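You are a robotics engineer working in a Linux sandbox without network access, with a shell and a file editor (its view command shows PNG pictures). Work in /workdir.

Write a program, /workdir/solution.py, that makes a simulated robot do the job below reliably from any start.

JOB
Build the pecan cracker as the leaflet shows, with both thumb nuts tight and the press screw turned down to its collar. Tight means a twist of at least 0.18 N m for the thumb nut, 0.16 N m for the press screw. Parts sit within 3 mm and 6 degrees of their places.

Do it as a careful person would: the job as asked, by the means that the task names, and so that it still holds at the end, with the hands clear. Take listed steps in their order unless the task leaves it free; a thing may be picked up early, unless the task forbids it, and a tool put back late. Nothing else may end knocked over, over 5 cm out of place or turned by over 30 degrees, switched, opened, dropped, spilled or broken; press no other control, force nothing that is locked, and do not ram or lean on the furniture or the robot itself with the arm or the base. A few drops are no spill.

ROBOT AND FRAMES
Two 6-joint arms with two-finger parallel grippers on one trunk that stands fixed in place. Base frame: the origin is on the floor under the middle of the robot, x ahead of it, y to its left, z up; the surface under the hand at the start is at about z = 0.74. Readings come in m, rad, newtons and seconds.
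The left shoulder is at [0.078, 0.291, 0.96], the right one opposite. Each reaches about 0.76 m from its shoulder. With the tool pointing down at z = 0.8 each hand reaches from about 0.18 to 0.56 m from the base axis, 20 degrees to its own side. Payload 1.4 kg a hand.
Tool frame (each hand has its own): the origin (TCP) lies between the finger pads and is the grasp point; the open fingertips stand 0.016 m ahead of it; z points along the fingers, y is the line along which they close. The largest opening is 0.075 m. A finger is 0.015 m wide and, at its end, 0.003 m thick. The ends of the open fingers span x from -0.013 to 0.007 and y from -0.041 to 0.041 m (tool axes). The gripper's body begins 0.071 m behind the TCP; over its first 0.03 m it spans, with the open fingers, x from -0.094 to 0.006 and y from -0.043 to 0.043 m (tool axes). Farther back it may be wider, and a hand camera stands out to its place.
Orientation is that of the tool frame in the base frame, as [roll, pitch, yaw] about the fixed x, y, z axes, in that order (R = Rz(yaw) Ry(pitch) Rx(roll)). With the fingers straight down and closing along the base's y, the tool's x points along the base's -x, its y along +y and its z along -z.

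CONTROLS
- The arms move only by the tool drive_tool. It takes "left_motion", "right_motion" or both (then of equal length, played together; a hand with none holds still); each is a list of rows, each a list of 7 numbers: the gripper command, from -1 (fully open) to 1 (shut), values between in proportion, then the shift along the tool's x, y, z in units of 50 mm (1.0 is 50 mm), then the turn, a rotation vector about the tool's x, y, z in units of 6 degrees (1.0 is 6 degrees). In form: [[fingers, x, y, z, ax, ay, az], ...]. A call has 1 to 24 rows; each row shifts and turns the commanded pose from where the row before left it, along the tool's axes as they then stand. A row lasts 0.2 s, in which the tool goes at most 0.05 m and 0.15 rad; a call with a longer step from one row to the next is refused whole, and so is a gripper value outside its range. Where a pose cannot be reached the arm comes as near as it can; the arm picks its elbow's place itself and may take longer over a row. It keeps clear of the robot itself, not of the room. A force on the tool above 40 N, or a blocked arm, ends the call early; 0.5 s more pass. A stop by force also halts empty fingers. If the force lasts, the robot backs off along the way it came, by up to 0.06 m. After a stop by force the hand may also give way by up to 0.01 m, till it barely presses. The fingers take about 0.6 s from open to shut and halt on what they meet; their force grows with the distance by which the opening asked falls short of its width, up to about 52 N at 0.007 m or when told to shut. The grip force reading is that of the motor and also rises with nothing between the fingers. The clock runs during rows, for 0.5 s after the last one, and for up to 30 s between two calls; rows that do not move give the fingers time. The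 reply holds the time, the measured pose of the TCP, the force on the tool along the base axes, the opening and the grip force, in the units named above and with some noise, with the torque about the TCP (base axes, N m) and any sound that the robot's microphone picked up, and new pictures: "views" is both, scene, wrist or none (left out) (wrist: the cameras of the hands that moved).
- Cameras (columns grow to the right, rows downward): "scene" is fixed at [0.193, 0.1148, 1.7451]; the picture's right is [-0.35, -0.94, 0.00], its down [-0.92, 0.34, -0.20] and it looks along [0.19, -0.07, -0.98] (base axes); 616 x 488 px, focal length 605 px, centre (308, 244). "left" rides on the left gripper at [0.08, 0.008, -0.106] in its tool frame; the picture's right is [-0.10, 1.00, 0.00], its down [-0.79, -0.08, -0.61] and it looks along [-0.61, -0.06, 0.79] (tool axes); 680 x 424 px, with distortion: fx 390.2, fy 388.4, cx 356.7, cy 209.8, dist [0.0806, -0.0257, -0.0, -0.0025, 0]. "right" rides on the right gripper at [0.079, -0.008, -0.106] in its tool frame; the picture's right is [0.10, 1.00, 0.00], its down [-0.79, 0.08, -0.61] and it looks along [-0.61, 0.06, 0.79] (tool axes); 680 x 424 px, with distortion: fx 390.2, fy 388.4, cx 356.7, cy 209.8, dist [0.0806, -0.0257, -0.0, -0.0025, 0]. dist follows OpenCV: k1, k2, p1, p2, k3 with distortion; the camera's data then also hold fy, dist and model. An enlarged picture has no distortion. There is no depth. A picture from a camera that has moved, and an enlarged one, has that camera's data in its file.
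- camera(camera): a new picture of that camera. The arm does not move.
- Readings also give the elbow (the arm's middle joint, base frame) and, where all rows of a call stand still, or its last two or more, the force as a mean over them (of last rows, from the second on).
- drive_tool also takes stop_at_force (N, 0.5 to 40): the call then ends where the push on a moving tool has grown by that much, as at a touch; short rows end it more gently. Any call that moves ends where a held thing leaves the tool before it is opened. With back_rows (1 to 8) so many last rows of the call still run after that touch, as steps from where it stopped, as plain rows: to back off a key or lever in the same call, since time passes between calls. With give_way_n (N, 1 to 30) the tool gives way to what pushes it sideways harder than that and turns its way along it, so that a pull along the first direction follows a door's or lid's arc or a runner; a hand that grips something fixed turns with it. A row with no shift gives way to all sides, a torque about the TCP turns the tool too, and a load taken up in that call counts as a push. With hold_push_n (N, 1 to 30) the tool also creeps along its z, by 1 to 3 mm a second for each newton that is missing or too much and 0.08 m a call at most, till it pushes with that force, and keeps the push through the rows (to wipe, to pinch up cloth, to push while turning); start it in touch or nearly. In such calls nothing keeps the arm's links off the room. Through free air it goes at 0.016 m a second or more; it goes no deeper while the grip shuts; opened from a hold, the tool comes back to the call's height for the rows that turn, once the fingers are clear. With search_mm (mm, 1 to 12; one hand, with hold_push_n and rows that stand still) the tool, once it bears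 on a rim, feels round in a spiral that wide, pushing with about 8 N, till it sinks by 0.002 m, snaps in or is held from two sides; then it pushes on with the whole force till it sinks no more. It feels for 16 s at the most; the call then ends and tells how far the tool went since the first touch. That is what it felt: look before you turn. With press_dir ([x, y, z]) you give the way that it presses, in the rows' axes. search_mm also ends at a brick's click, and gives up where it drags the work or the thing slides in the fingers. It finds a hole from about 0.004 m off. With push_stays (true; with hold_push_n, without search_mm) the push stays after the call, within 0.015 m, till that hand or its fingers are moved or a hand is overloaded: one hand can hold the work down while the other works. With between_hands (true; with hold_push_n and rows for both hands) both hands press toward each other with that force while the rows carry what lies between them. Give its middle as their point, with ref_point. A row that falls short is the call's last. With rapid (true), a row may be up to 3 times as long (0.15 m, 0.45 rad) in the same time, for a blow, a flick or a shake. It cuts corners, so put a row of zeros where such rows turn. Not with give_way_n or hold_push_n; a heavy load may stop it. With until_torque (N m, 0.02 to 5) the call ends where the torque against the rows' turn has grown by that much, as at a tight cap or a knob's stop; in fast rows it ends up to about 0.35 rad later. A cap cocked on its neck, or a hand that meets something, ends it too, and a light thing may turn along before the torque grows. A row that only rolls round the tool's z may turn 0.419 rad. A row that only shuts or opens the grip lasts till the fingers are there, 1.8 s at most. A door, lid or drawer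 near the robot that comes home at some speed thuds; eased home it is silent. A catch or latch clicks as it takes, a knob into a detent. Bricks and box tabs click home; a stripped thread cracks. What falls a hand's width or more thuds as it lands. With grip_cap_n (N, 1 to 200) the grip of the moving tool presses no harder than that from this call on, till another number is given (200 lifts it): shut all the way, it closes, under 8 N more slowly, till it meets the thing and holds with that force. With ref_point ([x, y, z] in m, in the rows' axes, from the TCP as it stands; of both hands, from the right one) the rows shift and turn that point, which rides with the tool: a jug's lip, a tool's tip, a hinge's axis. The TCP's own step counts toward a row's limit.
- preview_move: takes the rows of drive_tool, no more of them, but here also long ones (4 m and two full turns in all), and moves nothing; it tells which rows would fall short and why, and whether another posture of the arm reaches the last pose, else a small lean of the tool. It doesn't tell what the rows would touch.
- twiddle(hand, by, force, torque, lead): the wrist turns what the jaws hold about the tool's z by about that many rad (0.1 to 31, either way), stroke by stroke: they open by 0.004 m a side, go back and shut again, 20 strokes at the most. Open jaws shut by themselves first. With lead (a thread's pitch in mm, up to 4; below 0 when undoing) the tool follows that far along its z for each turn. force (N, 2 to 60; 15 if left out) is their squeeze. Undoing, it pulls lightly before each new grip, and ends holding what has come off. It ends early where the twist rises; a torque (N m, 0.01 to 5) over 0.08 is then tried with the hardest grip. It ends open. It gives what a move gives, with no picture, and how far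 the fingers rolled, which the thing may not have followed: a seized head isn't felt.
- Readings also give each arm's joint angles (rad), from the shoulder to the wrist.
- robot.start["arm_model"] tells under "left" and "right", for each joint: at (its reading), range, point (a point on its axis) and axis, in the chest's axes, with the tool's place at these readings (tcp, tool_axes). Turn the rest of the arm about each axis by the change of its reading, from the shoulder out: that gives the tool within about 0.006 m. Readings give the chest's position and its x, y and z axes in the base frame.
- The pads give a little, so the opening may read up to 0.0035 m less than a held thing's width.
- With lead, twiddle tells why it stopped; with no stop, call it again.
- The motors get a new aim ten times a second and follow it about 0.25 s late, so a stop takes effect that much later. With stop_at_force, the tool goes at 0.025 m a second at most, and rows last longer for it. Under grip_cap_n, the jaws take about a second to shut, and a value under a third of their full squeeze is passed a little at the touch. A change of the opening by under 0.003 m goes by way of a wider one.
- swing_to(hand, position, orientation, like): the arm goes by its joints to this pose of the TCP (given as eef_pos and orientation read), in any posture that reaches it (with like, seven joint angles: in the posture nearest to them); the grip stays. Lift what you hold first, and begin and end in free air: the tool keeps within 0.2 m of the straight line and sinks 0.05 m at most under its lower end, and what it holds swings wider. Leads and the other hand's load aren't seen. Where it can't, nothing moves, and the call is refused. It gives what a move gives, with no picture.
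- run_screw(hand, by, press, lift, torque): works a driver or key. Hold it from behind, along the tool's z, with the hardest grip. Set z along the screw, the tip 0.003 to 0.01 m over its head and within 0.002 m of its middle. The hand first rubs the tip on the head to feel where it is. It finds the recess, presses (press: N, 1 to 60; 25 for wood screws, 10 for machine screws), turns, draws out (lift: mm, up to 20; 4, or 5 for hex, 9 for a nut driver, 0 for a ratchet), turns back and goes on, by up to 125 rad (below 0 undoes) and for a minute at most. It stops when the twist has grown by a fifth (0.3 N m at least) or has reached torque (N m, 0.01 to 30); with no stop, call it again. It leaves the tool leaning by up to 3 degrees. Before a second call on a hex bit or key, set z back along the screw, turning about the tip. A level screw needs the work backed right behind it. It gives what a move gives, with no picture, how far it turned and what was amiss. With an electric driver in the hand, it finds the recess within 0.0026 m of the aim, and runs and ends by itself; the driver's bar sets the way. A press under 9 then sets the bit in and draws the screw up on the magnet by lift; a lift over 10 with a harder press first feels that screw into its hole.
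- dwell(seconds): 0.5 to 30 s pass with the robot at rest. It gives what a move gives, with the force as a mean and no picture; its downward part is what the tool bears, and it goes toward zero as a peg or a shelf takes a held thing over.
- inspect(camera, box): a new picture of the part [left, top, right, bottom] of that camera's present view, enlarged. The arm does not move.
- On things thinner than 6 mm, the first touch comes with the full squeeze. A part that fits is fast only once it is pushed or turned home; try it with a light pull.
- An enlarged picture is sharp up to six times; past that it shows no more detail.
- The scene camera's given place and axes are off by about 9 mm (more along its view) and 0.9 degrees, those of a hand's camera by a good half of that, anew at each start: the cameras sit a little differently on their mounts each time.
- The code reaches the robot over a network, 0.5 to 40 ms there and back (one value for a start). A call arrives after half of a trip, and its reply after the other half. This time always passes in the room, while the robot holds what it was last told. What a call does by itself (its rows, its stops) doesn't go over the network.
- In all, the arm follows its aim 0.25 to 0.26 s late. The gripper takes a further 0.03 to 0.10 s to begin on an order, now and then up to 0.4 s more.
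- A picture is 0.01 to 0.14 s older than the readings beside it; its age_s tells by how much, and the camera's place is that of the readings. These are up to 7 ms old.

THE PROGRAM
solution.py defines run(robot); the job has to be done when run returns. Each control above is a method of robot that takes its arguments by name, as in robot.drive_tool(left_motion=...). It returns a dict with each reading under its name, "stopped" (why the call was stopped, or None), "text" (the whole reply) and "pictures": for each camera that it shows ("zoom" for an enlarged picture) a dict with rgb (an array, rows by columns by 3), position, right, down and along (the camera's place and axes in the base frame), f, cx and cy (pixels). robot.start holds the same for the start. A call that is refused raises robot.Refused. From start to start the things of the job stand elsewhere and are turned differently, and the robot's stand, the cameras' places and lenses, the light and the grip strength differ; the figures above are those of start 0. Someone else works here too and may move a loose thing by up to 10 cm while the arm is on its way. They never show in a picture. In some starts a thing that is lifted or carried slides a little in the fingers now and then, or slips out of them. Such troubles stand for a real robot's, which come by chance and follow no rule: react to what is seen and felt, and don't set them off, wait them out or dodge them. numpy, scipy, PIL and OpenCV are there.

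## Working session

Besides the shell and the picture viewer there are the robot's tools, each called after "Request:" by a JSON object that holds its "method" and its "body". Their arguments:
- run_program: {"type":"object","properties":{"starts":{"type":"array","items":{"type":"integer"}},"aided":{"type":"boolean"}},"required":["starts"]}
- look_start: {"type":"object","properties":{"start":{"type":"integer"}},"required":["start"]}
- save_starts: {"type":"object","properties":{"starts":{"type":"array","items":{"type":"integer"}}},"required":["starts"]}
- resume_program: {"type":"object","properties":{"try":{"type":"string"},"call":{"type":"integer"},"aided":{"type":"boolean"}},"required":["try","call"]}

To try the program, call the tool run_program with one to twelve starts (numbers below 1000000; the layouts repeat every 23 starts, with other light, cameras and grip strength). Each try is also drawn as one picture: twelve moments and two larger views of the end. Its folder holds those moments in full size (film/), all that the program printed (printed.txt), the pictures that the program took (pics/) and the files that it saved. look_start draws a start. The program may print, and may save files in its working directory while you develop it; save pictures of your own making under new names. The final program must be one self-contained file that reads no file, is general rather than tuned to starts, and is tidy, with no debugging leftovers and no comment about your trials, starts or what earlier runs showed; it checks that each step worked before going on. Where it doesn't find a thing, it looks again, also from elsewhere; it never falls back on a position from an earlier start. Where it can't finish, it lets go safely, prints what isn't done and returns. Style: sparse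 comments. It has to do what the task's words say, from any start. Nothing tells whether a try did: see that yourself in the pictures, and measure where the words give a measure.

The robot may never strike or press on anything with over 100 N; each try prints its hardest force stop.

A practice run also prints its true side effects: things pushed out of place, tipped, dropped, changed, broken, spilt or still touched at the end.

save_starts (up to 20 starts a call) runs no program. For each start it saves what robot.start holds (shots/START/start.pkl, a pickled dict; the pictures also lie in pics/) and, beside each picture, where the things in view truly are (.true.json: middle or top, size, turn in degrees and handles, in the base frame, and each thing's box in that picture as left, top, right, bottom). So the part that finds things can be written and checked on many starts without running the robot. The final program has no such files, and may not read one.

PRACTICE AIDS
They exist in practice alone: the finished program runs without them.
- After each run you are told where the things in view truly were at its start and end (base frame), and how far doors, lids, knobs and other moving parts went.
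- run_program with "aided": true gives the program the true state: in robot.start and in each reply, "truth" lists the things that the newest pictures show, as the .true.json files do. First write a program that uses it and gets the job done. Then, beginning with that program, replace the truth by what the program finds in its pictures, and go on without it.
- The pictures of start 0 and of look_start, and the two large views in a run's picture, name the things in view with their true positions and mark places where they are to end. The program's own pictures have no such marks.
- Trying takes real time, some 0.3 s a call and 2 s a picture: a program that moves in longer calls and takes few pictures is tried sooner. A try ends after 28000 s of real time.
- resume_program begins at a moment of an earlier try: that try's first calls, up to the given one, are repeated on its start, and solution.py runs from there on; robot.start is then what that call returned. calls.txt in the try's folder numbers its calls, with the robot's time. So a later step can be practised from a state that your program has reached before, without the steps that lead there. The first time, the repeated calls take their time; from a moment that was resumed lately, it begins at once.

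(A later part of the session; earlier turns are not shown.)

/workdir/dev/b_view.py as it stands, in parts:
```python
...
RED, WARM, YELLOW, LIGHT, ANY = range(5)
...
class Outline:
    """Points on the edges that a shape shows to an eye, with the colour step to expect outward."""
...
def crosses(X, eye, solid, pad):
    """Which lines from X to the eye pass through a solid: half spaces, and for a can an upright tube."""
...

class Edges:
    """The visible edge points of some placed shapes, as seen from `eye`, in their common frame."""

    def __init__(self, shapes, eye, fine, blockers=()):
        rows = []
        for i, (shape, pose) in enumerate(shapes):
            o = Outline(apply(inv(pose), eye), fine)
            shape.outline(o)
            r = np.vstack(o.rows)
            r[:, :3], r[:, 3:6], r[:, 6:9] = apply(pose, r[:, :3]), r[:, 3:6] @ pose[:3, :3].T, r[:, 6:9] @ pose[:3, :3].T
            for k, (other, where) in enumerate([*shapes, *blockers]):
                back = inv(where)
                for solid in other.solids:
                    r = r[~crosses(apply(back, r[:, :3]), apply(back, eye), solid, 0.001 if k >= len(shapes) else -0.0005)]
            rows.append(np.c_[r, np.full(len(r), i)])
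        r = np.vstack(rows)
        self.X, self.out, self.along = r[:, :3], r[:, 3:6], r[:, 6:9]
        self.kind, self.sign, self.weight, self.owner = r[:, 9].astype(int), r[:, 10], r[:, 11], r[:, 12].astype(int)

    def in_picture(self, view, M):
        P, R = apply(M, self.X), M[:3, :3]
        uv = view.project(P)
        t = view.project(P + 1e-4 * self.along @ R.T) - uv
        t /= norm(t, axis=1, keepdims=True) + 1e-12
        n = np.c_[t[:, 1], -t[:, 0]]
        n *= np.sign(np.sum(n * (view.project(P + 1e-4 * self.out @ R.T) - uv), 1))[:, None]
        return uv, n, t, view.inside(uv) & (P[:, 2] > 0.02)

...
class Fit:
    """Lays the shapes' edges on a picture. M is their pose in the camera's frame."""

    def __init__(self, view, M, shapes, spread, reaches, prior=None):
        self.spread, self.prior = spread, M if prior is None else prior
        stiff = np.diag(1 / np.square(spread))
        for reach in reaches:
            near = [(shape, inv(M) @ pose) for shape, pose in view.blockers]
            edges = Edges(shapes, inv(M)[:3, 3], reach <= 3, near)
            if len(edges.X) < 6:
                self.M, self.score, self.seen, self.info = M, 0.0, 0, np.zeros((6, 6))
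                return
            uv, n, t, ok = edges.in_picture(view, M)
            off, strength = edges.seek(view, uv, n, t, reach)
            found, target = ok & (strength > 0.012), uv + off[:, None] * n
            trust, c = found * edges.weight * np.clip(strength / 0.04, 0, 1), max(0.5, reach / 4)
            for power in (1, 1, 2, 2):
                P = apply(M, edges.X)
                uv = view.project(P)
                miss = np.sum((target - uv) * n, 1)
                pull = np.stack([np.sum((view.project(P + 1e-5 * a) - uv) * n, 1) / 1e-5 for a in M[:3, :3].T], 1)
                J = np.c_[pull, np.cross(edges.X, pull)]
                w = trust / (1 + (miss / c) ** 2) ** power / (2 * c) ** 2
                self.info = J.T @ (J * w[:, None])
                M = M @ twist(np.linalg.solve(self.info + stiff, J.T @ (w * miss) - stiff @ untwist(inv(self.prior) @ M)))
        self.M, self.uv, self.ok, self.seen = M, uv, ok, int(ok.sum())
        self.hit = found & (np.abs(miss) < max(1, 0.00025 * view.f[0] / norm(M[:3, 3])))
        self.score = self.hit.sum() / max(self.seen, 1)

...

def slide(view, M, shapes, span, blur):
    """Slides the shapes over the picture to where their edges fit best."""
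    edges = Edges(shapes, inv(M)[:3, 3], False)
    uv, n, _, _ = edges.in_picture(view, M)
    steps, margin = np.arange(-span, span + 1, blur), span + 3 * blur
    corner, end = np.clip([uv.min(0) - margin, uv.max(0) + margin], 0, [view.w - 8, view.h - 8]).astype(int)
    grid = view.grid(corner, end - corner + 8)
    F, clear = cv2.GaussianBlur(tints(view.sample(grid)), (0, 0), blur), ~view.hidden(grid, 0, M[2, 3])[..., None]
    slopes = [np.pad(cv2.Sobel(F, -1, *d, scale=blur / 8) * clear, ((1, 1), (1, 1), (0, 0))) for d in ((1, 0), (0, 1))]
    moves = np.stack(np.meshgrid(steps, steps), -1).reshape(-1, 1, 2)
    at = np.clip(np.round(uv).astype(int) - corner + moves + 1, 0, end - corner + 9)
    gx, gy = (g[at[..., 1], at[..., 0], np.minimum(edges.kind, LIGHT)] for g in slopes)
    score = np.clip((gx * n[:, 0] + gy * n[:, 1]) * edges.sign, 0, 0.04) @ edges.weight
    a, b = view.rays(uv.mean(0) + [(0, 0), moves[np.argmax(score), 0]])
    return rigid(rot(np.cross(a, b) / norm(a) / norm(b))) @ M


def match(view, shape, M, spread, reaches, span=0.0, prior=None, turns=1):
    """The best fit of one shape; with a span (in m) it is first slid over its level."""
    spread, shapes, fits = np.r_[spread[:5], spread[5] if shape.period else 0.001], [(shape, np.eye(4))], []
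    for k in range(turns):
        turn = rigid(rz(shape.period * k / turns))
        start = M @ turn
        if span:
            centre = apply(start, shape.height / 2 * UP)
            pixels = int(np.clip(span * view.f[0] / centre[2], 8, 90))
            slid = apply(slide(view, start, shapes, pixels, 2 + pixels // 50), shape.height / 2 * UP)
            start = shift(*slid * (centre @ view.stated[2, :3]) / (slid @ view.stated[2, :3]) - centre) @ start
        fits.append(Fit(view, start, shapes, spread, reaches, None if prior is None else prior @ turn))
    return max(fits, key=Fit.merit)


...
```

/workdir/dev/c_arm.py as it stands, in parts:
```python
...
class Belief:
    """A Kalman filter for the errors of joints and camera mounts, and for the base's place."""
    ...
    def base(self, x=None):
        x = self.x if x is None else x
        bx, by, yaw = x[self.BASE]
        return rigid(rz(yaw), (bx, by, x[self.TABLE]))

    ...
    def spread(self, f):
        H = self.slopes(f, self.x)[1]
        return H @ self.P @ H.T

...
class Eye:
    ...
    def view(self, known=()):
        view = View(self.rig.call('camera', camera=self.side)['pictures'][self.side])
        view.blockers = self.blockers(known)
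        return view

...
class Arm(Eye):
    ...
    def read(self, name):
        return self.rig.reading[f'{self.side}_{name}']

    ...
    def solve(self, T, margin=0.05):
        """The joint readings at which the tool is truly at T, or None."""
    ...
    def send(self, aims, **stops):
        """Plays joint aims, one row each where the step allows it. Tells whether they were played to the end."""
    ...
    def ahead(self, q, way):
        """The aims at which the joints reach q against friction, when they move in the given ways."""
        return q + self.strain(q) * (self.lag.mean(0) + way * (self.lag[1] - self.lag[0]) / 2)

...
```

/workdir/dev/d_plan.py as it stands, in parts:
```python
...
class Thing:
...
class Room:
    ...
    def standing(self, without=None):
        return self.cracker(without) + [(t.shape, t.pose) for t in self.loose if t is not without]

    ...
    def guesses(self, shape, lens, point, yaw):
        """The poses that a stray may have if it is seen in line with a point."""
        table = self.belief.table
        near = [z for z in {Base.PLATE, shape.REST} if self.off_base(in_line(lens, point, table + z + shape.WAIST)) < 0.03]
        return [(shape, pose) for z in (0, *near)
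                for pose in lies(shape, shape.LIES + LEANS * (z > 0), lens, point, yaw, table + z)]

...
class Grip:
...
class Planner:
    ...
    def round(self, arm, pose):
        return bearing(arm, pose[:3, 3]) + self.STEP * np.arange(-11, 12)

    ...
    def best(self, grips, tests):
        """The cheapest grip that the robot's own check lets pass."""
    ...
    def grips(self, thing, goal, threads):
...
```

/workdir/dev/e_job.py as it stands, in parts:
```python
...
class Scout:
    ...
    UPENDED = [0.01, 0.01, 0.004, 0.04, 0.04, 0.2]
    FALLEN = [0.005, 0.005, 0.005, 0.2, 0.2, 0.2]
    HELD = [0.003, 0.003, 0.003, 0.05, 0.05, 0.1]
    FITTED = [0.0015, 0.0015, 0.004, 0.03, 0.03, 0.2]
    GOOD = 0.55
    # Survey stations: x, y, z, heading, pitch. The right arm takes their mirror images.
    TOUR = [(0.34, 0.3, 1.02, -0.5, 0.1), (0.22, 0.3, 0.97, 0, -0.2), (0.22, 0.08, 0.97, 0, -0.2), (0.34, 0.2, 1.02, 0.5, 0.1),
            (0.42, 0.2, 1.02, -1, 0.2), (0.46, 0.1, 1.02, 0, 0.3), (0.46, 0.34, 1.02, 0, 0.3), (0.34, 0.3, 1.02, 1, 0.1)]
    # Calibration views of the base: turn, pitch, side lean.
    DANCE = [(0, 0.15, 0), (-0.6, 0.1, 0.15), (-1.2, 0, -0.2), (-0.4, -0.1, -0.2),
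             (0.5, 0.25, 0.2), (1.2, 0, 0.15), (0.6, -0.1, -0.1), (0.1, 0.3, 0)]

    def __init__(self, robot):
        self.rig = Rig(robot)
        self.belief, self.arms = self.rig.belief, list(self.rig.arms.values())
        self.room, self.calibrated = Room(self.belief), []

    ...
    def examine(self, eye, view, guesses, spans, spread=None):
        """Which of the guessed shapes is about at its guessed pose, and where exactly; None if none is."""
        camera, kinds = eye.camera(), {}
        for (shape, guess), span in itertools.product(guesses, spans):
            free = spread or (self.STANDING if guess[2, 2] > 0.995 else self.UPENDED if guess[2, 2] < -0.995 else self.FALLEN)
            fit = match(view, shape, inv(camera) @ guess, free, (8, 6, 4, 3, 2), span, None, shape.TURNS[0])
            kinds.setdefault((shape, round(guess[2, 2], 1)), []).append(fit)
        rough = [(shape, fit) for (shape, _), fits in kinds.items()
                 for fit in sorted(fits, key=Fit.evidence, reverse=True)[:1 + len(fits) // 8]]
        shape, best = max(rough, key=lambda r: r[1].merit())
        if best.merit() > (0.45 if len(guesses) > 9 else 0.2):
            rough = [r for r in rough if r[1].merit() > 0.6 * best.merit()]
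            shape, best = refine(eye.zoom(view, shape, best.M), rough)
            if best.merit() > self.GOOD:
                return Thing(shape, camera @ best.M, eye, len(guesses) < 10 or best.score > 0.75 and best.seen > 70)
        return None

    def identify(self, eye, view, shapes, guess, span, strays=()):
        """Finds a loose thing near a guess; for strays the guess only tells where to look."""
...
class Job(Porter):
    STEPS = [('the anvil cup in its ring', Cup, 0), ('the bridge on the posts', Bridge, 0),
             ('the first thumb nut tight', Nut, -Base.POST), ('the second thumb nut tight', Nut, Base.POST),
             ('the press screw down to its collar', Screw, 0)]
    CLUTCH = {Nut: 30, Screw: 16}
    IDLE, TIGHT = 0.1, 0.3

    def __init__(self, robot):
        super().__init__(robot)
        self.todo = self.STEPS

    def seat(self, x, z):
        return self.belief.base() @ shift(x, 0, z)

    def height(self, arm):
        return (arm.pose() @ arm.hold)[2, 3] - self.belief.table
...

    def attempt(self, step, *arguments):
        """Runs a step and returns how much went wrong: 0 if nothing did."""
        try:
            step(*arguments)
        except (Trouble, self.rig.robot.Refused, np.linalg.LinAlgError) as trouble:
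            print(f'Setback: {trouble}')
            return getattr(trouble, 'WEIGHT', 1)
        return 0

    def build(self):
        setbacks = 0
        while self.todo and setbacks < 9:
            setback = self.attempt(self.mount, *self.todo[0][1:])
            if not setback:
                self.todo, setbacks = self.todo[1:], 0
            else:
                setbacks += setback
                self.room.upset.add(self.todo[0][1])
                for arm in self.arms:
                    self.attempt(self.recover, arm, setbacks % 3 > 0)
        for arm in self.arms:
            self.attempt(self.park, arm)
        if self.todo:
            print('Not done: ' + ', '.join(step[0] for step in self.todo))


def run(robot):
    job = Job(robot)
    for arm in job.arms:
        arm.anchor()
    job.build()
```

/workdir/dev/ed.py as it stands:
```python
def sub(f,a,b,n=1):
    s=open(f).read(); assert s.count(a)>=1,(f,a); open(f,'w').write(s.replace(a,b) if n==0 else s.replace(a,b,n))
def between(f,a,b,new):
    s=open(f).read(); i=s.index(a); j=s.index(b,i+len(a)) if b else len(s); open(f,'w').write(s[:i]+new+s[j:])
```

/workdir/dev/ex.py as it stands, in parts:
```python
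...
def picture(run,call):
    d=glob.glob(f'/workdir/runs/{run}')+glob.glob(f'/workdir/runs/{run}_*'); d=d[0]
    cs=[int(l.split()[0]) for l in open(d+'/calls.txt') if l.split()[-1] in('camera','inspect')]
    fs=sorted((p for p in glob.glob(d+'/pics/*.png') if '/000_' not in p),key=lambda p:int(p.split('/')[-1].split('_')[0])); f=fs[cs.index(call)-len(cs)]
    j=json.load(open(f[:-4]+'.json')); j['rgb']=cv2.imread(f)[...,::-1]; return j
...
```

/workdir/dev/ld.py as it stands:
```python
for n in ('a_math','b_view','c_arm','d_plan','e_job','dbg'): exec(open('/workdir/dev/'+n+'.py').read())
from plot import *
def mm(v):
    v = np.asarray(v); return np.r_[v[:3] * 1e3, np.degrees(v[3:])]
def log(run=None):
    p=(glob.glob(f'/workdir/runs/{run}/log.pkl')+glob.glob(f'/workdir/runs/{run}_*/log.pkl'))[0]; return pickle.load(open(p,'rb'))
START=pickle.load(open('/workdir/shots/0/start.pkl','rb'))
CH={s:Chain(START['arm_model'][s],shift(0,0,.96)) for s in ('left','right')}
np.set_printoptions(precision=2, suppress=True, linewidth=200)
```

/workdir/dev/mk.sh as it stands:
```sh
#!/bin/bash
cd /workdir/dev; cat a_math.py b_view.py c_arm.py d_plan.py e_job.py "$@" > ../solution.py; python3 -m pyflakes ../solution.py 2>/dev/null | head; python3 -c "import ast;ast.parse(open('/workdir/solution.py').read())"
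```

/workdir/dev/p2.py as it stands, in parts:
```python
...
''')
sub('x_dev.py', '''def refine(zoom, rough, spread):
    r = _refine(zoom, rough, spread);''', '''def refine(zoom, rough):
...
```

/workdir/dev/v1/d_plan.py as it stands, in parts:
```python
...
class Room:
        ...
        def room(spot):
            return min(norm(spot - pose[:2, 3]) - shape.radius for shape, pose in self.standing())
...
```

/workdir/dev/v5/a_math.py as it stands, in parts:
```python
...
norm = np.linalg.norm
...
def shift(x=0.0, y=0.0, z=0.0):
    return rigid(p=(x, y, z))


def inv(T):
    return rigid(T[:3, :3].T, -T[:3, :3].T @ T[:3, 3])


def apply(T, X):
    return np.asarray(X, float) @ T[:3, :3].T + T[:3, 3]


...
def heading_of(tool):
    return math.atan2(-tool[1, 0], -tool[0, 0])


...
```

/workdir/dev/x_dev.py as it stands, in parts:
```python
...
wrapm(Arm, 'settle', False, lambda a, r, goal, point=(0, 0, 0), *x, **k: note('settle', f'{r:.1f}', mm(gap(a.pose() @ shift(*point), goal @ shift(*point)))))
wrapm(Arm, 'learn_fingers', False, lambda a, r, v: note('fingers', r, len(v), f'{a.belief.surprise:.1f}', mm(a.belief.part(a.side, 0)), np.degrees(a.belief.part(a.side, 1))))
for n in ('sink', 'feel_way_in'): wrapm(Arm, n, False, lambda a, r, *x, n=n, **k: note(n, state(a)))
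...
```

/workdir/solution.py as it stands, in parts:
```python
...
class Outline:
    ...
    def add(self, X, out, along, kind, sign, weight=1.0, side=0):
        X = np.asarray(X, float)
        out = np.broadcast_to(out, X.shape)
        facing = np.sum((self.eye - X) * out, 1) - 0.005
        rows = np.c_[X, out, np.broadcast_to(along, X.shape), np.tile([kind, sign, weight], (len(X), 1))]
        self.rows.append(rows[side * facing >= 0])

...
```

View /workdir/runs/038_start34/film.png

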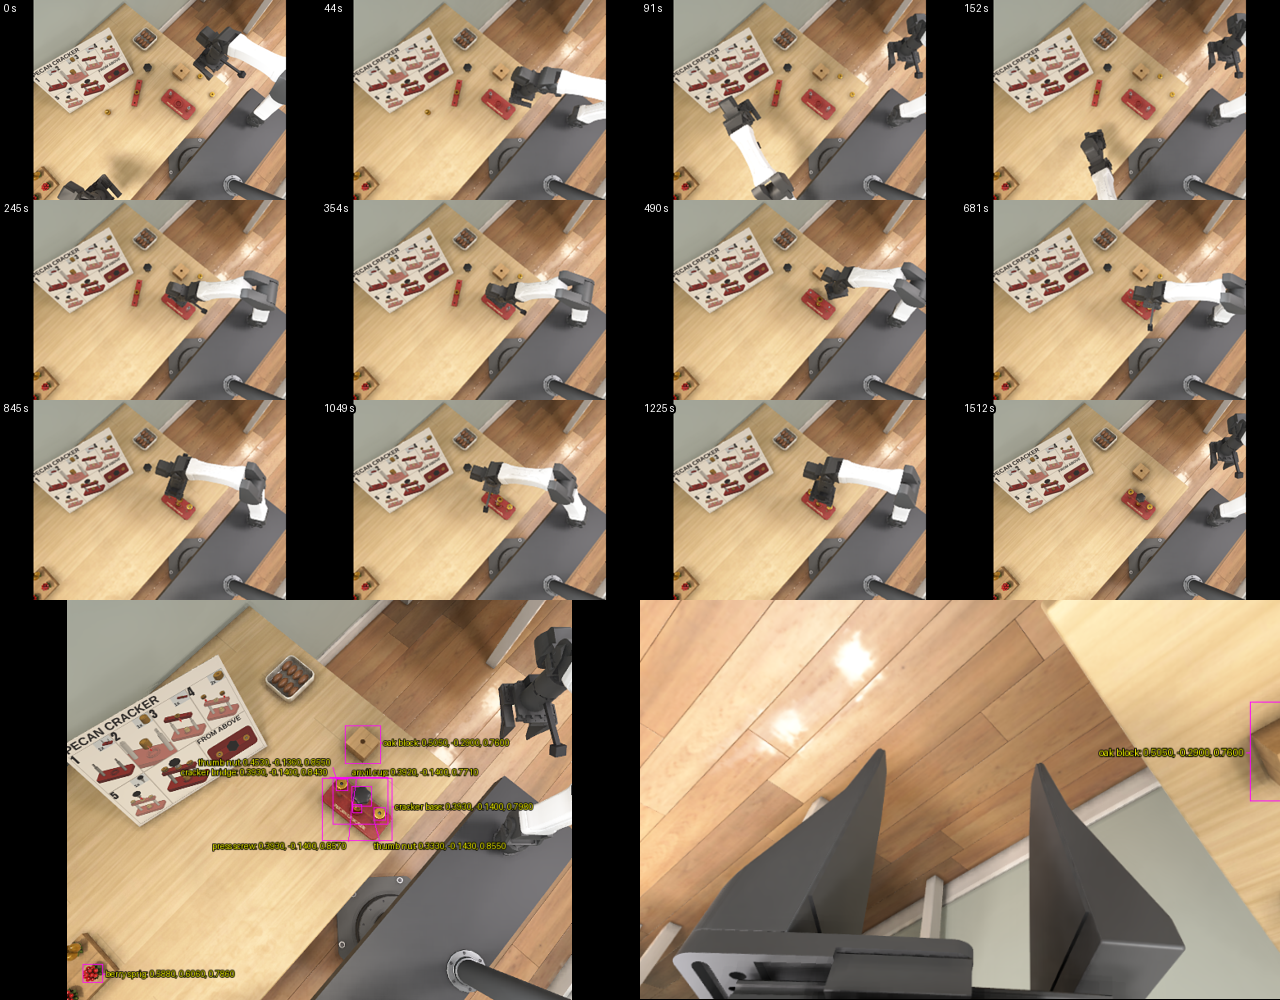

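```bash
cd /workdir/dev; awk '$1>=132 && $1<=225' /workdir/runs/038_start34/trace.txt | grep -v "overlook\|KEPT\|survey" | sed -E 's/( [A-Za-z]+:[0-9.]+\/[0-9]+){3,}( [A-Za-z]+:[0-9.]+\/[0-9]+)/ ..\2/; s/ +/ /g' | cut -c1-200; echo; awk '$1>=478 && $1<=521' /workdir/runs/038_start26/trace.txt | grep -v "overlook\|KEPT\|survey" | sed -E 's/ +/ /g' | cut -c1-200
```

```text
 134 exam right Cup:0.88/120 Cup:1.00/120 OK [378.21 104.06 739.04] d [0.69 0.15 0.05 0.12 0.24 0. ] | anvil cup err [ 1.26 7.03 -0.96] tilt 0 yaw -0.0
 139 settle 2.5 [ 0.55 1.12 1.8 0.29 -0.34 0.05]
 140 shut 200 0.0269 53.2
 141 insert Grip(6.0 right p21 take52 put6 sw0) 0
 145 sight right 0.84/194 True s1.9 [-0.38 0.29 0.36 -0.07 0.17 0.05] | cracker base err [5.23 3.68 0.46] tilt 0 yaw 0.1
 147 exam right Cup:0.95/96 Cup:1.00/96 OK [ 376.67 -145.45 882.08] d [ 1.04 0.84 0.29 0.19 0.39 -0.09] | anvil cup err [ 6.49 3.99 -1.86] tilt 22 yaw 0.0
 149 trace 9 True [-2.12 -2.73 42.89 -0.68 0.22] h6 lag [ 0.53 0.92 0.69 -1.15 0.8 -0.34] F [1.5, 0.5, 1.4] T [-0.02, 0.11, -0.01] w 0.5/36.9
 150 sight right 0.72/144 True s6.1 [-0.41 0.95 -0.25 0.09 0.22 -0.12] | cracker base err [5.23 3.54 0.14] tilt 0 yaw 0.1
 151 STOPPED drive_tool stopped in row 1 (right hand): the held thing left the tool; the commanded pose is now the measured one
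 152 TROUBLE the right arm was stopped in row 1 (right hand): the held thing left the tool; the commanded pose is now the measured one
 152 recover left True
 152 recover right True
 155 mount Cup 0
 155 fetch Cup T[ 398. -135. 758.]
 158 exam scene .. Cup:0.76/120 OK [ 390.74 -144.37 756.5 ] ax [0. 0. 1.] 45 | anvil cup err [ 5.74 1.63 -8.5 ] tilt 0 yaw 0.0
 158 confirm right Cup[ 390.74 -144.37 756.5 ] 0.266
 162 exam right .. Cup:0.97/120 OK [ 391.46 -140.78 762.44] ax [0. 0. 1.] 45 | anvil cup err [ 6.5 5.25 -2.56] tilt 0 yaw 0.0
 164 plan Grip(9.3 right p21 take16 put6 sw0)
 164 pick Cup[ 391.5 -140.75 762.44] Grip(9.3 right p21 take16 put6 sw0)
 169 exam right Cup:0.83/120 Cup:0.97/120 OK [ 389.9 -140.77 763.66] d [-1.61 -0.02 1.21 0.06 0.14 -0. ] | anvil cup err [ 4.93 5.22 -1.34] tilt 0 yaw -0.0
 169 settle 1.1 [-1.45 -2.01 -1.61 -0.27 0.4 0.13]
 172 exam right Cup:0.88/104 Cup:0.97/120 OK [ 389.97 -141.09 763.86] d [ 0.04 -0.31 0.2 -0.03 0.14 0. ] | anvil cup err [ 5.01 4.92 -1.14] tilt 0 yaw 0.0
 173 settle 1.1 [ 0.41 0.76 0.49 0.13 -0.02 0.29]
 174 shut 200 0.0267 53.2
 175 trace 6 True [-7.94 -5.2 54.21 0.02 -0.21] h16 lag [ 0.27 -1.54 -1.17 0.94 0.27 0.5 ] F [0.3, -0.8, -2.4] T [0.05, -0.03, 0.08] w 0.0/39.7
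 175 insert Grip(9.3 right p21 take16 put6 sw0) 0
 176 STOPPED drive_tool stopped in row 1 (right hand): the held thing left the tool; the commanded pose is now the measured one
 177 TROUBLE the right arm was stopped in row 1 (right hand): the held thing left the tool; the commanded pose is now the measured one
 177 recover left False
 177 recover right False
 180 mount Cup 0
 180 fetch Cup T[ 398. -135. 758.]
 183 exam scene .. Cup:0.76/120 OK [ 388.47 -143.86 756.62] ax [0. 0. 1.] 45 | anvil cup err [ 6.48 2.14 -8.38] tilt 0 yaw 0.0
 183 confirm right Cup[ 388.48 -143.86 756.62] 0.270
 187 exam right .. Cup:1.00/120 OK [ 388.41 -141.87 762.07] ax [0. 0. 1.] 45 | anvil cup err [ 6.47 4.17 -2.93] tilt 0 yaw -0.0
 189 plan Grip(9.4 right p21 take16 put6 sw0)
 189 pick Cup[ 388.47 -141.83 762.07] Grip(9.4 right p21 take16 put6 sw0)
 194 exam right Cup:0.86/102 Cup:0.98/103 OK [ 387.74 -141.05 763.45] d [-0.73 0.77 1.38 -0.04 0.11 0. ] | anvil cup err [ 5.77 4.96 -1.55] tilt 0 yaw 0.0
 195 settle 0.8 [ 0.16 1.53 1.56 0.21 -0.24 0.35]
 198 exam right Cup:0.82/99 Cup:0.99/99 OK [ 388.55 -140.47 763.89] d [ 0.78 0.57 0.44 -0.09 0.03 0. ] | anvil cup err [ 6.56 5.55 -1.11] tilt 0 yaw 0.0
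 199 settle 1.0 [ 0.16 0.57 0.48 0.07 -0.33 -0.07]
 200 shut 200 0.0266 52.7
 201 trace 6 True [-11.81 -5.65 52.15 -0.07 0.19] h16 lag [ 0.41 -1.67 -1.61 0.94 -0.15 -0.07] F [-0.4, -1.1, -4.7] T [0.03, -0.08, 0.0] w 26.6/52.8
 201 insert Grip(9.4 right p21 take16 put6 sw0) 0
 205 sight right 0.85/195 True s2.3 [-0.22 0.48 0.56 0.01 0.12 -0.03] | cracker base err [5.39 3.62 0.12] tilt 0 yaw 0.1
 207 exam right Cup:0.96/96 Cup:0.99/96 OK [ 375.99 -143.64 882.03] d [ 0.37 0.59 0.09 0.05 0.13 -0.02] | anvil cup err [ 6.73 3.89 -1.88] tilt 21 yaw 0.0
 209 trace 9 True [-3.9 -1.14 42.47 -0.41 0.83] h6 lag [-0.23 0.82 0.78 -1.52 -0.16 -0.1 ] F [1.6, 1.9, 1.0] T [-0.05, 0.04, -0.03] w 26.6/52.7
 210 sight right 0.73/166 True s2.8 [-0.27 0.8 0.04 0.14 0.1 0.04] | cracker base err [5.61 3.47 0.01] tilt 0 yaw 0.2
 211 trace 3 True [-4.05 -1.87 27.85 -0.65 0.99] h6 lag [ 0.03 0.47 0.92 -1.55 0.01 -0.2 ] F [-0.4, -0.4, 0.4] T [-0.01, 0.06, 0.01] w 26.6/52.3
 213 exam right Cup:1.00/35 Cup:1.00/36 OK [ 394.81 -137.69 767.24] d [ 0.14 -0.07 -0.12 -0.07 -0.26 0. ] | anvil cup err [ 6.98 3.46 -1.76] tilt 1 yaw 0.0
 214 sight right 0.71/140 True s6.3 [-0.62 -0. 0.01 -0.11 0.16 -0.07] | cracker base err [5.54 3.55 0.06] tilt 0 yaw 0.2
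 218 settle 0.7 [ 0.07 -0.01 -0.05 -0.09 0.05 -1.92]
 219 sight right 0.65/170 True s7.5 [-0.97 -0.51 0.27 0.03 0.14 -0.11] | cracker base err [5.54 3.55 0.07] tilt 0 yaw 0.2
 219 settle 0.8 [-0.11 -0.25 -0.29 -0.14 0.09 -1.89]
 220 sink [ 0.62 0.24 19.38 -0.27 0.22] h4 lag [0.12 0.75 0.01 0.58 0.01 0.11] F [-1.4, -1.5, 0.1] T [-0.05, 0.05, 0.01] w 26.6/52.5
 221 trace 3 True [ 0.2 1.13 16.63 -0.02 -0.11] h6 lag [-0.48 1.59 1.25 -0.52 -0.9 -0.76] F [-0.2, 1.2, 7.2] T [-0.1, 0.11, -0.1] w 26.6/52.9
 221 let_go right
 224 check_seat right Cup[ 0. 0. 18.]

 478 sight right 1.00/24 True s2.6 [ 1.37 0.33 -0.37 -0. 0.01 -0. ] 
 479 exam right Nut:0.90/242 Nut:0.90/206 OK [419.12 -62.38 846.37] d [-0.26 -0.14 0.64 -0.06 0.06 -1.36] | thumb nut err [ 4.13 -6.37 -0.13] tilt 0 yaw 1.0
 479 inspect model [ 60.42 0.47 105.84] seen [ 60.36 0.18 106.47 -0.02 -0.12 -152.93]
 483 settle 0.8 [-0.32 -0.05 0.76 -0.06 -0.2 0.64]
 484 shut 200 0.0264 52.7
 489 pull False [0.13, 0.11, 0.08, 0.09, 0.1]
 492 settle 1.2 [-1.19 0.1 0.54 0.01 -0.01 -0.55]
 493 shut 30 0.0267 25.7
 494 STOPPED drive_tool stopped in row 21 (right hand): the held thing left the tool; the commanded pose is now the measured one
 495 TROUBLE the right arm was stopped in row 21 (right hand): the held thing left the tool; the commanded pose is now the measured one
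 495 recover left True
 495 recover right True
 498 mount Nut 0.060
 498 tighten Nut[ 60.36 0.18 106.45] 0.060
 499 plan Grip(6.2 right p21 take113 put113 sw180)
 502 sight right 0.89/133 True s3.6 [-1.22 0.12 -0.04 -0.03 0.15 -0.01] | cracker base err [ 4.33 -5.17 0.42] tilt 0 yaw -1.1
 505 sight right 0.91/70 True s1.1 [-0.65 -0.34 -0.74 -0.04 0.05 0.03] 
 506 exam right Nut:0.76/206 Nut:0.94/208 OK [418.24 -61.35 845.82] d [-0.95 1. -0.56 -0.33 -0.4 12.69] | thumb nut err [ 3.18 -5.31 -0.68] tilt 0 yaw 0.9
 506 inspect model [ 60.36 0.18 106.45] seen [ 58.99 0.09 105.9 0.69 0. -145.97]
 507 settle 1.0 [-0.29 -1.11 0.29 0.04 -0.13 0.09]
 508 shut 30 0.0267 26.2
 510 trace 22 True [ 57.48 0.08 126.91] h-65 lag [ 0.27 1.19 -1.19 1.03 -1.21 2.71] F [-5.8, -6.9, -1.4] T [-0.01, 0.01, 0.37] w 26.2/30.6
 513 sight right 1.00/12 None s1.1 [-0.25 0.17 -0.1 0. 0.01 0.01] | cracker base err [ 4.35 -5.15 0.42] tilt 0 yaw -1.1
 514 exam right Nut:0.93/242 Nut:0.92/242 OK [419.2 -62.11 846.03] d [ 0.96 -0.76 0.83 0.69 0.22 -1.71] | thumb nut err [ 4.23 -6.21 -0.47] tilt 0 yaw 1.9
 514 inspect model [ 58.99 0.09 105.28] seen [ 60.18 0.33 106.11 0.48 0.56 34.01]
 516 settle 0.3 [-0.31 -0.11 0.02 -0.03 -0.05 0.12]
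 517 shut 200 0.0263 53.1
 519 pull True [0.34, 0.52]
 519 let_go right
```

```bash
cd /workdir/dev; python3 - <<'E'
exec(open('/workdir/dev/ld.py').read())
L=log('038_start26')['log']
for i in range(470,499):
    e=L[i]; r=e['r']; a=e['arms']['right']; b=Belief(); b.x=e['x']
    T=inv(b.base())@a['pose']@shift(z=.009)
    print(i+1,e['name'],{k:(len(v) if isinstance(v,list) else v) for k,v in e['kw'].items() if k not in('position','orientation','box')},T[:3,3]*1e3,f"h{np.degrees(heading_of(a['pose'])):.0f}",r['right_gripper_width'],r['right_gripper_force'],r['right_contact_force'],r['right_torque'])
print(L[493]['r']['text'][:900])
E
```

```text
471 drive_tool {'right_motion': 1} [ 60.14  -0.94 119.31] h124 0.0406 0.0 [-6.5, -4.6, -1.5] [-0.06, -0.09, -0.03]
472 drive_tool {'right_motion': 6} [ 60.72   0.59 119.66] h124 0.0406 0.0 [2.4, 1.4, -0.2] [-0.04, 0.07, 0.0]
473 drive_tool {'right_motion': 4, 'grip_cap_n': 30} [ 60.98   0.27 119.67] h123 0.0265 26.0 [-0.8, -0.4, 0.8] [0.03, -0.09, 0.05]
474 drive_tool {'right_motion': 24, 'until_torque': 0.25} [ 59.5   -0.4  118.69] h-54 0.0265 25.8 [-7.0, -5.0, -0.1] [0.17, -0.01, 0.11]
475 drive_tool {'right_motion': 1, 'until_torque': 0.25} [ 59.58  -0.18 118.79] h-56 0.0265 25.4 [-6.5, -4.5, -0.1] [0.03, 0.11, 0.07]
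476 swing_to {'hand': 'right'} [ 59.55   0.39 119.36] h-56 0.0265 25.8 [0.4, 1.0, 0.8] [-0.06, 0.08, 0.04]
477 drive_tool {'right_motion': 2, 'grip_cap_n': 200} [ 59.68   0.38 119.32] h-56 0.0399 0.0 [1.1, 0.9, 0.0] [0.03, -0.01, 0.01]
478 camera {'camera': 'right'} [ 59.68   0.38 119.32] h-56 0.0399 0.0 [1.1, 0.9, 0.0] [0.03, -0.01, 0.01]
479 inspect {'camera': 'right'} [ 59.09   0.18 119.17] h-56 0.0399 0.0 [1.1, 0.9, 0.0] [0.03, -0.01, 0.01]
480 drive_tool {'right_motion': 24} [ 59.97  -0.15 119.4 ] h122 0.0399 0.1 [-6.2, -5.0, -1.4] [-0.02, -0.08, -0.07]
481 drive_tool {'right_motion': 1} [ 59.6   -0.61 119.62] h123 0.0399 0.1 [-6.9, -4.8, -0.9] [-0.04, -0.09, -0.07]
482 drive_tool {'right_motion': 6} [ 60.23   0.47 120.39] h124 0.0399 0.1 [1.8, 2.3, 0.4] [0.04, 0.04, -0.06]
483 drive_tool {'right_motion': 6} [ 60.22  -0.1  119.59] h124 0.0399 0.0 [-2.3, -2.0, -0.2] [0.05, -0.02, 0.02]
484 drive_tool {'right_motion': 4, 'grip_cap_n': 200} [ 60.23   0.2  119.69] h124 0.0264 52.7 [0.7, 1.3, 3.2] [0.09, -0.04, -0.01]
485 drive_tool {'right_motion': 3} [ 60.11   0.41 119.65] h124 0.0264 52.7 [-5.0, -4.2, 0.4] [0.02, -0.23, 0.13]
486 drive_tool {'right_motion': 3} [ 59.86   0.38 119.94] h122 0.0264 52.9 [4.4, 1.8, 3.8] [0.13, -0.18, 0.11]
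487 drive_tool {'right_motion': 3} [ 60.     0.14 119.56] h121 0.0264 53.2 [1.5, 1.5, 2.8] [0.07, -0.23, 0.08]
488 drive_tool {'right_motion': 3} [ 60.23   0.2  120.32] h120 0.0264 52.7 [7.4, 3.6, 1.8] [0.04, -0.13, 0.09]
489 drive_tool {'right_motion': 3} [ 60.23   0.02 119.07] h119 0.0264 53.2 [3.5, 2.5, 5.6] [0.06, -0.14, 0.1]
490 swing_to {'hand': 'right'} [ 60.28   0.17 119.8 ] h119 0.0264 53.0 [0.7, -0.4, 1.7] [0.03, -0.32, 0.03]
491 drive_tool {'right_motion': 2, 'grip_cap_n': 200} [ 60.     0.15 119.9 ] h119 0.0405 0.2 [0.6, 1.6, -0.3] [-0.01, -0.02, 0.05]
492 drive_tool {'right_motion': 3} [ 59.53  -0.65 119.35] h123 0.0405 0.0 [-6.2, -4.0, -1.3] [-0.01, -0.04, -0.08]
493 drive_tool {'right_motion': 4, 'grip_cap_n': 30} [ 59.48   0.35 119.98] h124 0.0267 25.7 [-6.1, -3.5, -0.5] [0.04, -0.05, -0.07]
494 drive_tool {'right_motion': 24, 'until_torque': 0.25} [ 75.11   9.93 123.17] h-21 0.0 11.7 [0.8, 0.5, 0.7] [-0.03, 0.02, -0.07]
495 swing_to {'hand': 'right'} [ 75.62  10.11 123.36] h-21 0.0 40.8 [-0.4, -1.2, -0.7] [-0.02, -0.01, 0.02]
496 swing_to {'hand': 'right'} [ 76.16  10.26 123.36] h-21 0.0 40.6 [-0.2, 0.5, -0.2] [0.0, -0.04, -0.03]
497 drive_tool {'right_motion': 2, 'grip_cap_n': 200} [ 75.96  10.28 123.35] h-21 0.0398 0.0 [0.8, 0.2, -0.8] [-0.04, -0.05, -0.01]
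498 drive_tool {'right_motion': 6} [ 75.97  10.78 161.05] h-21 0.0398 0.1 [0.4, -0.4, -2.9] [0.0, -0.09, 0.03]
499 preview_move {'right_motion': 24} [ 75.97  10.78 161.05] h-21 0.0398 0.1 [0.4, -0.4, -2.9] [0.0, -0.09, 0.03]
clock: 905.4
left_eef_pos: [0.2097, 0.4598, 0.9621]
left_orientation: [-3.133, -0.047, -2.293]
left_contact_force: [0.0, 0.4, 0.0]
left_torque: [0.02, 0.02, -0.01]
left_gripper_width: 0.0407
left_gripper_force: 0.1
left_joint angles: [-0.829, 0.01, 0.0, 1.895, 1.281, 1.56, 0.019]
left_elbow: [0.0753, 0.317, 1.2258]
right_eef_pos: [0.4313, -0.058, 0.874]
right_orientation: [3.126, 0.319, 2.812]
right_contact_force: [0.8, 0.5, 0.7]
right_torque: [-0.03, 0.02, -0.07]
right_gripper_width: 0.0
right_gripper_force: 11.7
right_joint angles: [0.593, 0.621, 0.0, 1.417, 0.894, 1.815, 0.895]
right_elbow: [0.2052, -0.2038, 1.1761]
right joints allow a turn about the tool's z of: [1.047, -2.967]
chest position: [0.0, -0.0, 0.9602]
chest axes: [[1.0, 0.0, 0.0], [0.0, 1.0, 0.0], [0.0, 0.0, 1.0]]
stopped in row 21 (right hand): the held thing left the tool; the commanded pose is now the measured one
```

```bash
cd /workdir; ls -l --time-style=full-iso runs/038_start*/trace.txt runs/038_start*/film.png | awk '{print $7,$9}'; df -h /workdir | tail -1; du -sh runs; free -g | head -2; cd dev; ./mk.sh; python3 - <<'E'
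import re,ast,collections
s=open('/workdir/solution.py').read()
t=ast.parse(s)
defs=set()
for n in ast.walk(t):
    if isinstance(n,(ast.FunctionDef,ast.ClassDef)): defs.add(n.name)
    if isinstance(n,ast.Attribute) and isinstance(n.ctx,ast.Store): defs.add(n.attr)
    if isinstance(n,ast.Name) and isinstance(n.ctx,ast.Store): defs.add(n.id)
    if isinstance(n,ast.arg): defs.add(n.arg)
loads=collections.Counter()
for n in ast.walk(t):
    if isinstance(n,ast.Attribute) and isinstance(n.ctx,ast.Load): loads[n.attr]+=1
    if isinstance(n,ast.Name) and isinstance(n.ctx,ast.Load): loads[n.id]+=1
print([d for d in defs if not loads[d]])
print(len(s.split('\n')), max(map(len,s.split('\n'))), sum(len(l)>125 for l in s.split('\n')))
for f in ast.walk(t):
    if isinstance(f,ast.FunctionDef):
        used={n.id for n in ast.walk(f) if isinstance(n,ast.Name) and isinstance(n.ctx,ast.Load)}
        st={n.id for n in ast.walk(f) if isinstance(n,ast.Name) and isinstance(n.ctx,ast.Store)}|{a.arg for a in f.args.args}
        u=[a for a in st-used if a not in('self','_')]
        if u: print(f.name,u)
E
grep -n "self\.uv\|self\.ok\|self\.hit\|surprise\|\.owner" /workdir/solution.py; awk 'length>125{print FILENAME":"FNR": "length}' [a-e]_*.py
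```

```text
00:00:00.000000000 runs/038_start26/film.png
08:30:09.731070259 runs/038_start26/trace.txt
00:00:00.000000000 runs/038_start32/film.png
08:33:10.651076495 runs/038_start32/trace.txt
00:00:00.000000000 runs/038_start34/film.png
08:34:29.719079220 runs/038_start34/trace.txt
/dev/vda        252G  4.5G   77G   6% /
3.0G	runs
               total        used        free      shared  buff/cache   available
Mem:               3           0           3           0           0           3
['_', 'run', 'owner', 'WEIGHT']
2030 139 13
521:        self.kind, self.sign, self.weight, self.owner = r[:, 9].astype(int), r[:, 10], r[:, 11], r[:, 12].astype(int)
576:        self.M, self.uv, self.ok, self.seen = M, uv, ok, int(ok.sum())
577:        self.hit = found & (np.abs(miss) < max(1, 0.00025 * view.f[0] / norm(M[:3, 3])))
578:        self.score = self.hit.sum() / max(self.seen, 1)
804:        self.surprise = r @ np.linalg.solve(S, r)
805:        if self.surprise > gate:
b_view.py:218: 128
b_view.py:465: 133
b_view.py:515: 128
b_view_v1.py:177: 128
b_view_v1.py:419: 128
c_arm.py:295: 126
d_plan.py:37: 129
d_plan.py:174: 132
d_plan.py:298: 139
d_plan.py:317: 134
e_job.py:14: 127
e_job.py:100: 126
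e_job.py:116: 129
e_job.py:133: 128
e_job.py:443: 130
```

```bash
cd /workdir/dev; mkdir -p v6; cp [a-e]_*.py x_dev.py v6/; python3 - <<'E'
from ed import *
between('b_view.py','class Edges:','    def in_picture(','''class Edges:
    """The edge points of a shape that an eye sees past some blockers, all in the shape's frame."""

    def __init__(self, shape, eye, fine, blockers=()):
        outline = Outline(eye, fine)
        shape.outline(outline)
        r = np.vstack(outline.rows)
        for other, pose, pad in [(shape, np.eye(4), -0.0005)] + [(*blocker, 0.001) for blocker in blockers]:
            back = inv(pose)
            for solid in other.solids:
                r = r[~crosses(apply(back, r[:, :3]), apply(back, eye), solid, pad)]
        self.X, self.out, self.along = r[:, :3], r[:, 3:6], r[:, 6:9]
        self.kind, self.sign, self.weight = r[:, 9].astype(int), r[:, 10], r[:, 11]

''')
sub('b_view.py','''    """Lays the shapes' edges on a picture. M is their pose in the camera's frame."""

    def __init__(self, view, M, shapes, spread''','''    """Lays a shape's edges on a picture. M is its pose in the camera's frame."""

    def __init__(self, view, M, shape, spread''')
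sub('b_view.py','''            near = [(shape, inv(M) @ pose) for shape, pose in view.blockers]
            edges = Edges(shapes, inv(M)[:3, 3], reach <= 3, near)''','''            near = [(other, inv(M) @ pose) for other, pose in view.blockers]
            edges = Edges(shape, inv(M)[:3, 3], reach <= 3, near)''')
sub('b_view.py','''        self.M, self.uv, self.ok, self.seen = M, uv, ok, int(ok.sum())
        self.hit = found & (np.abs(miss) < max(1, 0.00025 * view.f[0] / norm(M[:3, 3])))
        self.score = self.hit.sum() / max(self.seen, 1)''','''        hit = found & (np.abs(miss) < max(1, 0.00025 * view.f[0] / norm(M[:3, 3])))
        self.M, self.seen = M, int(ok.sum())
        self.score = hit.sum() / max(self.seen, 1)''')
sub('b_view.py','''def slide(view, M, shapes, span, blur):
    """Slides the shapes over the picture to where their edges fit best."""
    edges = Edges(shapes,''','''def slide(view, M, shape, span, blur):
    """Slides a shape over the picture to where its edges fit best."""
    edges = Edges(shape,''')
sub('b_view.py',"spread, shapes, fits = np.r_[spread[:5], spread[5] if shape.period else 0.001], [(shape, np.eye(4))], []","spread, fits = np.r_[spread[:5], spread[5] if shape.period else 0.001], []")
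sub('b_view.py',"slide(view, start, shapes, pixels","slide(view, start, shape, pixels")
sub('b_view.py',"Fit(view, start, shapes, spread","Fit(view, start, shape, spread")
sub('c_arm.py','''        self.surprise = r @ np.linalg.solve(S, r)
        if self.surprise > gate:''','''        if r @ np.linalg.solve(S, r) > gate:''')
sub('x_dev.py',"f'{a.belief.surprise:.1f}', ","")
between('e_job.py','    def attempt(self, step',None,'''    def attempt(self, step, *arguments):
        """Runs a step and returns how much went wrong: 0 if nothing did."""
        try:
            step(*arguments)
        except (Trouble, self.rig.robot.Refused, ValueError, IndexError, cv2.error) as trouble:
            print(f'Setback: {trouble}')
            return getattr(trouble, 'WEIGHT', 1)
        return 0

    def build(self):
        setbacks = 0
        for arm in self.arms:
            self.attempt(arm.anchor)
        while self.todo and setbacks < self.PATIENCE:
            _, shape, x = self.todo[0]
            setback = self.attempt(self.mount, shape, x)
            if not setback:
                self.todo, setbacks = self.todo[1:], 0
            else:
                setbacks += setback
                self.room.upset.add(shape)
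                for arm in self.arms:
                    self.attempt(self.recover, arm, setbacks % 3 > 0)
        for arm in self.arms:
            if arm.holds:
                self.attempt(self.recover, arm, False)
            self.attempt(self.park, arm)
        if self.todo:
            print('Not done: ' + ', '.join(step[0] for step in self.todo))


def run(robot):
    Job(robot).build()
''')
sub('e_job.py','''    IDLE, TIGHT = 0.1, 0.3
''','''    IDLE, TIGHT = 0.1, 0.3
    PATIENCE = 9
''')
E
for p in b_view.py:218 b_view.py:465 b_view.py:515; do :; done; awk 'length>125{print FILENAME":"FNR": "$0}' a_math.py b_view.py c_arm.py d_plan.py e_job.py
```

```text
b_view.py:218:             plate = [[1, 0, 0, 0.0065], [0, -s, 0, -width / 2], [0, 0.95 * s, 0.3, 0.95 * width / 2 + 0.0085], [0, 0, -1, 0.06]]
b_view.py:460:             fit = match(zoom, shape, shift(0.003 * x, 0.003 * y) @ fit.M, fit.spread, (12, 8, 5, 3, 3), 0, fit.prior, shape.TURNS[1])
b_view.py:510:         self.brass = ((yellow > 0.075) & (light > -0.3) | (red < -0.035) & (light > 0.03) & (F[..., YELLOW] > 0.05)) & self.seen
c_arm.py:294:         if not self.send([self.ahead(q, 0.7 * push)] + [self.ahead(q + change, k * push) for k in (1.3, 0.7, 1.3, 0.7, 0.7)]):
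d_plan.py:37:         balls += [(x, s * y, z, 0) for x in np.linspace(front, 0.0065, 2 + int(-front / 0.012)) for y in across for s in (-1, 1)]
d_plan.py:174:             return min(0.11, *(norm(spot[:2] - pose[:2, 3]) - shape.radius for shape, pose in self.standing())) - 0.2 * abs(spot[1])
d_plan.py:298:                 grips += [Grip(a + b, arm, pitch, take, put, sweep) for a, take in sorted(takes)[:6] for b, put, sweep in sorted(puts)[:8]]
d_plan.py:317:                     grips.append(Grip(cost + (4 * pitch ** 2 if rolled else 15 * max(tilt - swing, 0)), arm, pitch, heading, heading))
e_job.py:14:     TOUR = [(0.34, 0.3, 1.02, -0.5, 0.1), (0.22, 0.3, 0.97, 0, -0.2), (0.22, 0.08, 0.97, 0, -0.2), (0.34, 0.2, 1.02, 0.5, 0.1),
e_job.py:100:             free = spread or (self.STANDING if guess[2, 2] > 0.995 else self.UPENDED if guess[2, 2] < -0.995 else self.FALLEN)
e_job.py:116:         guesses = [g for shape in shapes for g in (self.room.guesses(shape, *sighting) if shape in strays else [(shape, guess)])]
e_job.py:133:             thing = Thing(Block, guess, eye) if Block in shapes else self.identify(eye, view, shapes, guess, 0.012, room.strays)
e_job.py:444:             if pose is not None and norm(pose[:2, 3]) < 0.003 and pose[2, 3] < part.pose[2, 3] + 0.004 and tilt_of(pose) < rad(5):
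```

```bash
cd /workdir/dev; python3 - <<'E'
from ed import *
sub('b_view.py',"plate = [[1, 0, 0, 0.0065], [0, -s, 0, -width / 2], [0, 0.95 * s, 0.3, 0.95 * width / 2 + 0.0085], [0, 0, -1, 0.06]]",
"plate = [[1, 0, 0, 0.0065], [0, -s, 0, -width / 2],\n                     [0, 0.95 * s, 0.3, 0.95 * width / 2 + 0.0085], [0, 0, -1, 0.06]]")
sub('b_view.py',"            fit = match(zoom, shape, shift(0.003 * x, 0.003 * y) @ fit.M, fit.spread, (12, 8, 5, 3, 3), 0, fit.prior, shape.TURNS[1])",
"            start = shift(0.003 * x, 0.003 * y) @ fit.M\n            fit = match(zoom, shape, start, fit.spread, (12, 8, 5, 3, 3), 0, fit.prior, shape.TURNS[1])")
sub('b_view.py',"        self.brass = ((yellow > 0.075) & (light > -0.3) | (red < -0.035) & (light > 0.03) & (F[..., YELLOW] > 0.05)) & self.seen",
"        glint = (red < -0.035) & (light > 0.03) & (F[..., YELLOW] > 0.05)\n        self.brass = ((yellow > 0.075) & (light > -0.3) | glint) & self.seen")
sub('c_arm.py',"        if not self.send([self.ahead(q, 0.7 * push)] + [self.ahead(q + change, k * push) for k in (1.3, 0.7, 1.3, 0.7, 0.7)]):",
"        shaken = [self.ahead(q + change, k * push) for k in (1.3, 0.7, 1.3, 0.7, 0.7)]\n        if not self.send([self.ahead(q, 0.7 * push), *shaken]):")
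sub('d_plan.py',"        balls += [(x, s * y, z, 0) for x in np.linspace(front, 0.0065, 2 + int(-front / 0.012)) for y in across for s in (-1, 1)]",
"        along = np.linspace(front, 0.0065, 2 + int(-front / 0.012))\n        balls += [(x, s * y, z, 0) for x in along for y in across for s in (-1, 1)]")
sub('d_plan.py',"            return min(0.11, *(norm(spot[:2] - pose[:2, 3]) - shape.radius for shape, pose in self.standing())) - 0.2 * abs(spot[1])",
"            gaps = [norm(spot[:2] - pose[:2, 3]) - shape.radius for shape, pose in self.standing()]\n            return min([0.11, *gaps]) - 0.2 * abs(spot[1])")
sub('d_plan.py',"                grips += [Grip(a + b, arm, pitch, take, put, sweep) for a, take in sorted(takes)[:6] for b, put, sweep in sorted(puts)[:8]]",
"                grips += [Grip(a + b, arm, pitch, take, put, sweep)\n                          for a, take in sorted(takes)[:6] for b, put, sweep in sorted(puts)[:8]]")
sub('d_plan.py',"                    grips.append(Grip(cost + (4 * pitch ** 2 if rolled else 15 * max(tilt - swing, 0)), arm, pitch, heading, heading))",
"                    cost += 4 * pitch ** 2 if rolled else 15 * max(tilt - swing, 0)\n                    grips.append(Grip(cost, arm, pitch, heading, heading))")
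between('e_job.py',"    TOUR = [","    # Calibration","""    TOUR = [(0.34, 0.3, 1.02, -0.5, 0.1), (0.22, 0.3, 0.97, 0, -0.2), (0.22, 0.08, 0.97, 0, -0.2),
            (0.34, 0.2, 1.02, 0.5, 0.1), (0.42, 0.2, 1.02, -1, 0.2), (0.46, 0.1, 1.02, 0, 0.3),
            (0.46, 0.34, 1.02, 0, 0.3), (0.34, 0.3, 1.02, 1, 0.1)]
""")
sub('e_job.py',"            free = spread or (self.STANDING if guess[2, 2] > 0.995 else self.UPENDED if guess[2, 2] < -0.995 else self.FALLEN)\n",
"            up = guess[2, 2]\n            free = spread or (self.STANDING if up > 0.995 else self.UPENDED if up < -0.995 else self.FALLEN)\n")
sub('e_job.py',"round(guess[2, 2], 1)","round(up, 1)")
sub('e_job.py',"        guesses = [g for shape in shapes for g in (self.room.guesses(shape, *sighting) if shape in strays else [(shape, guess)])]",
"        guesses = [g for shape in shapes\n                   for g in (self.room.guesses(shape, *sighting) if shape in strays else [(shape, guess)])]")
sub('e_job.py',"            thing = Thing(Block, guess, eye) if Block in shapes else self.identify(eye, view, shapes, guess, 0.012, room.strays)",
"            thing = (Thing(Block, guess, eye) if Block in shapes
                     else self.identify(eye, view, shapes, guess, 0.012, room.strays))".replace('XX','') if False else "            thing = (Thing(Block, guess, eye) if Block in shapes\n                     else self.identify(eye, view, shapes, guess, 0.012, room.strays))")
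E
```

```text
  File "<stdin>", line 28
    "            thing = (Thing(Block, guess, eye) if Block in shapes
    ^
SyntaxError: unterminated string literal (detected at line 28)
```

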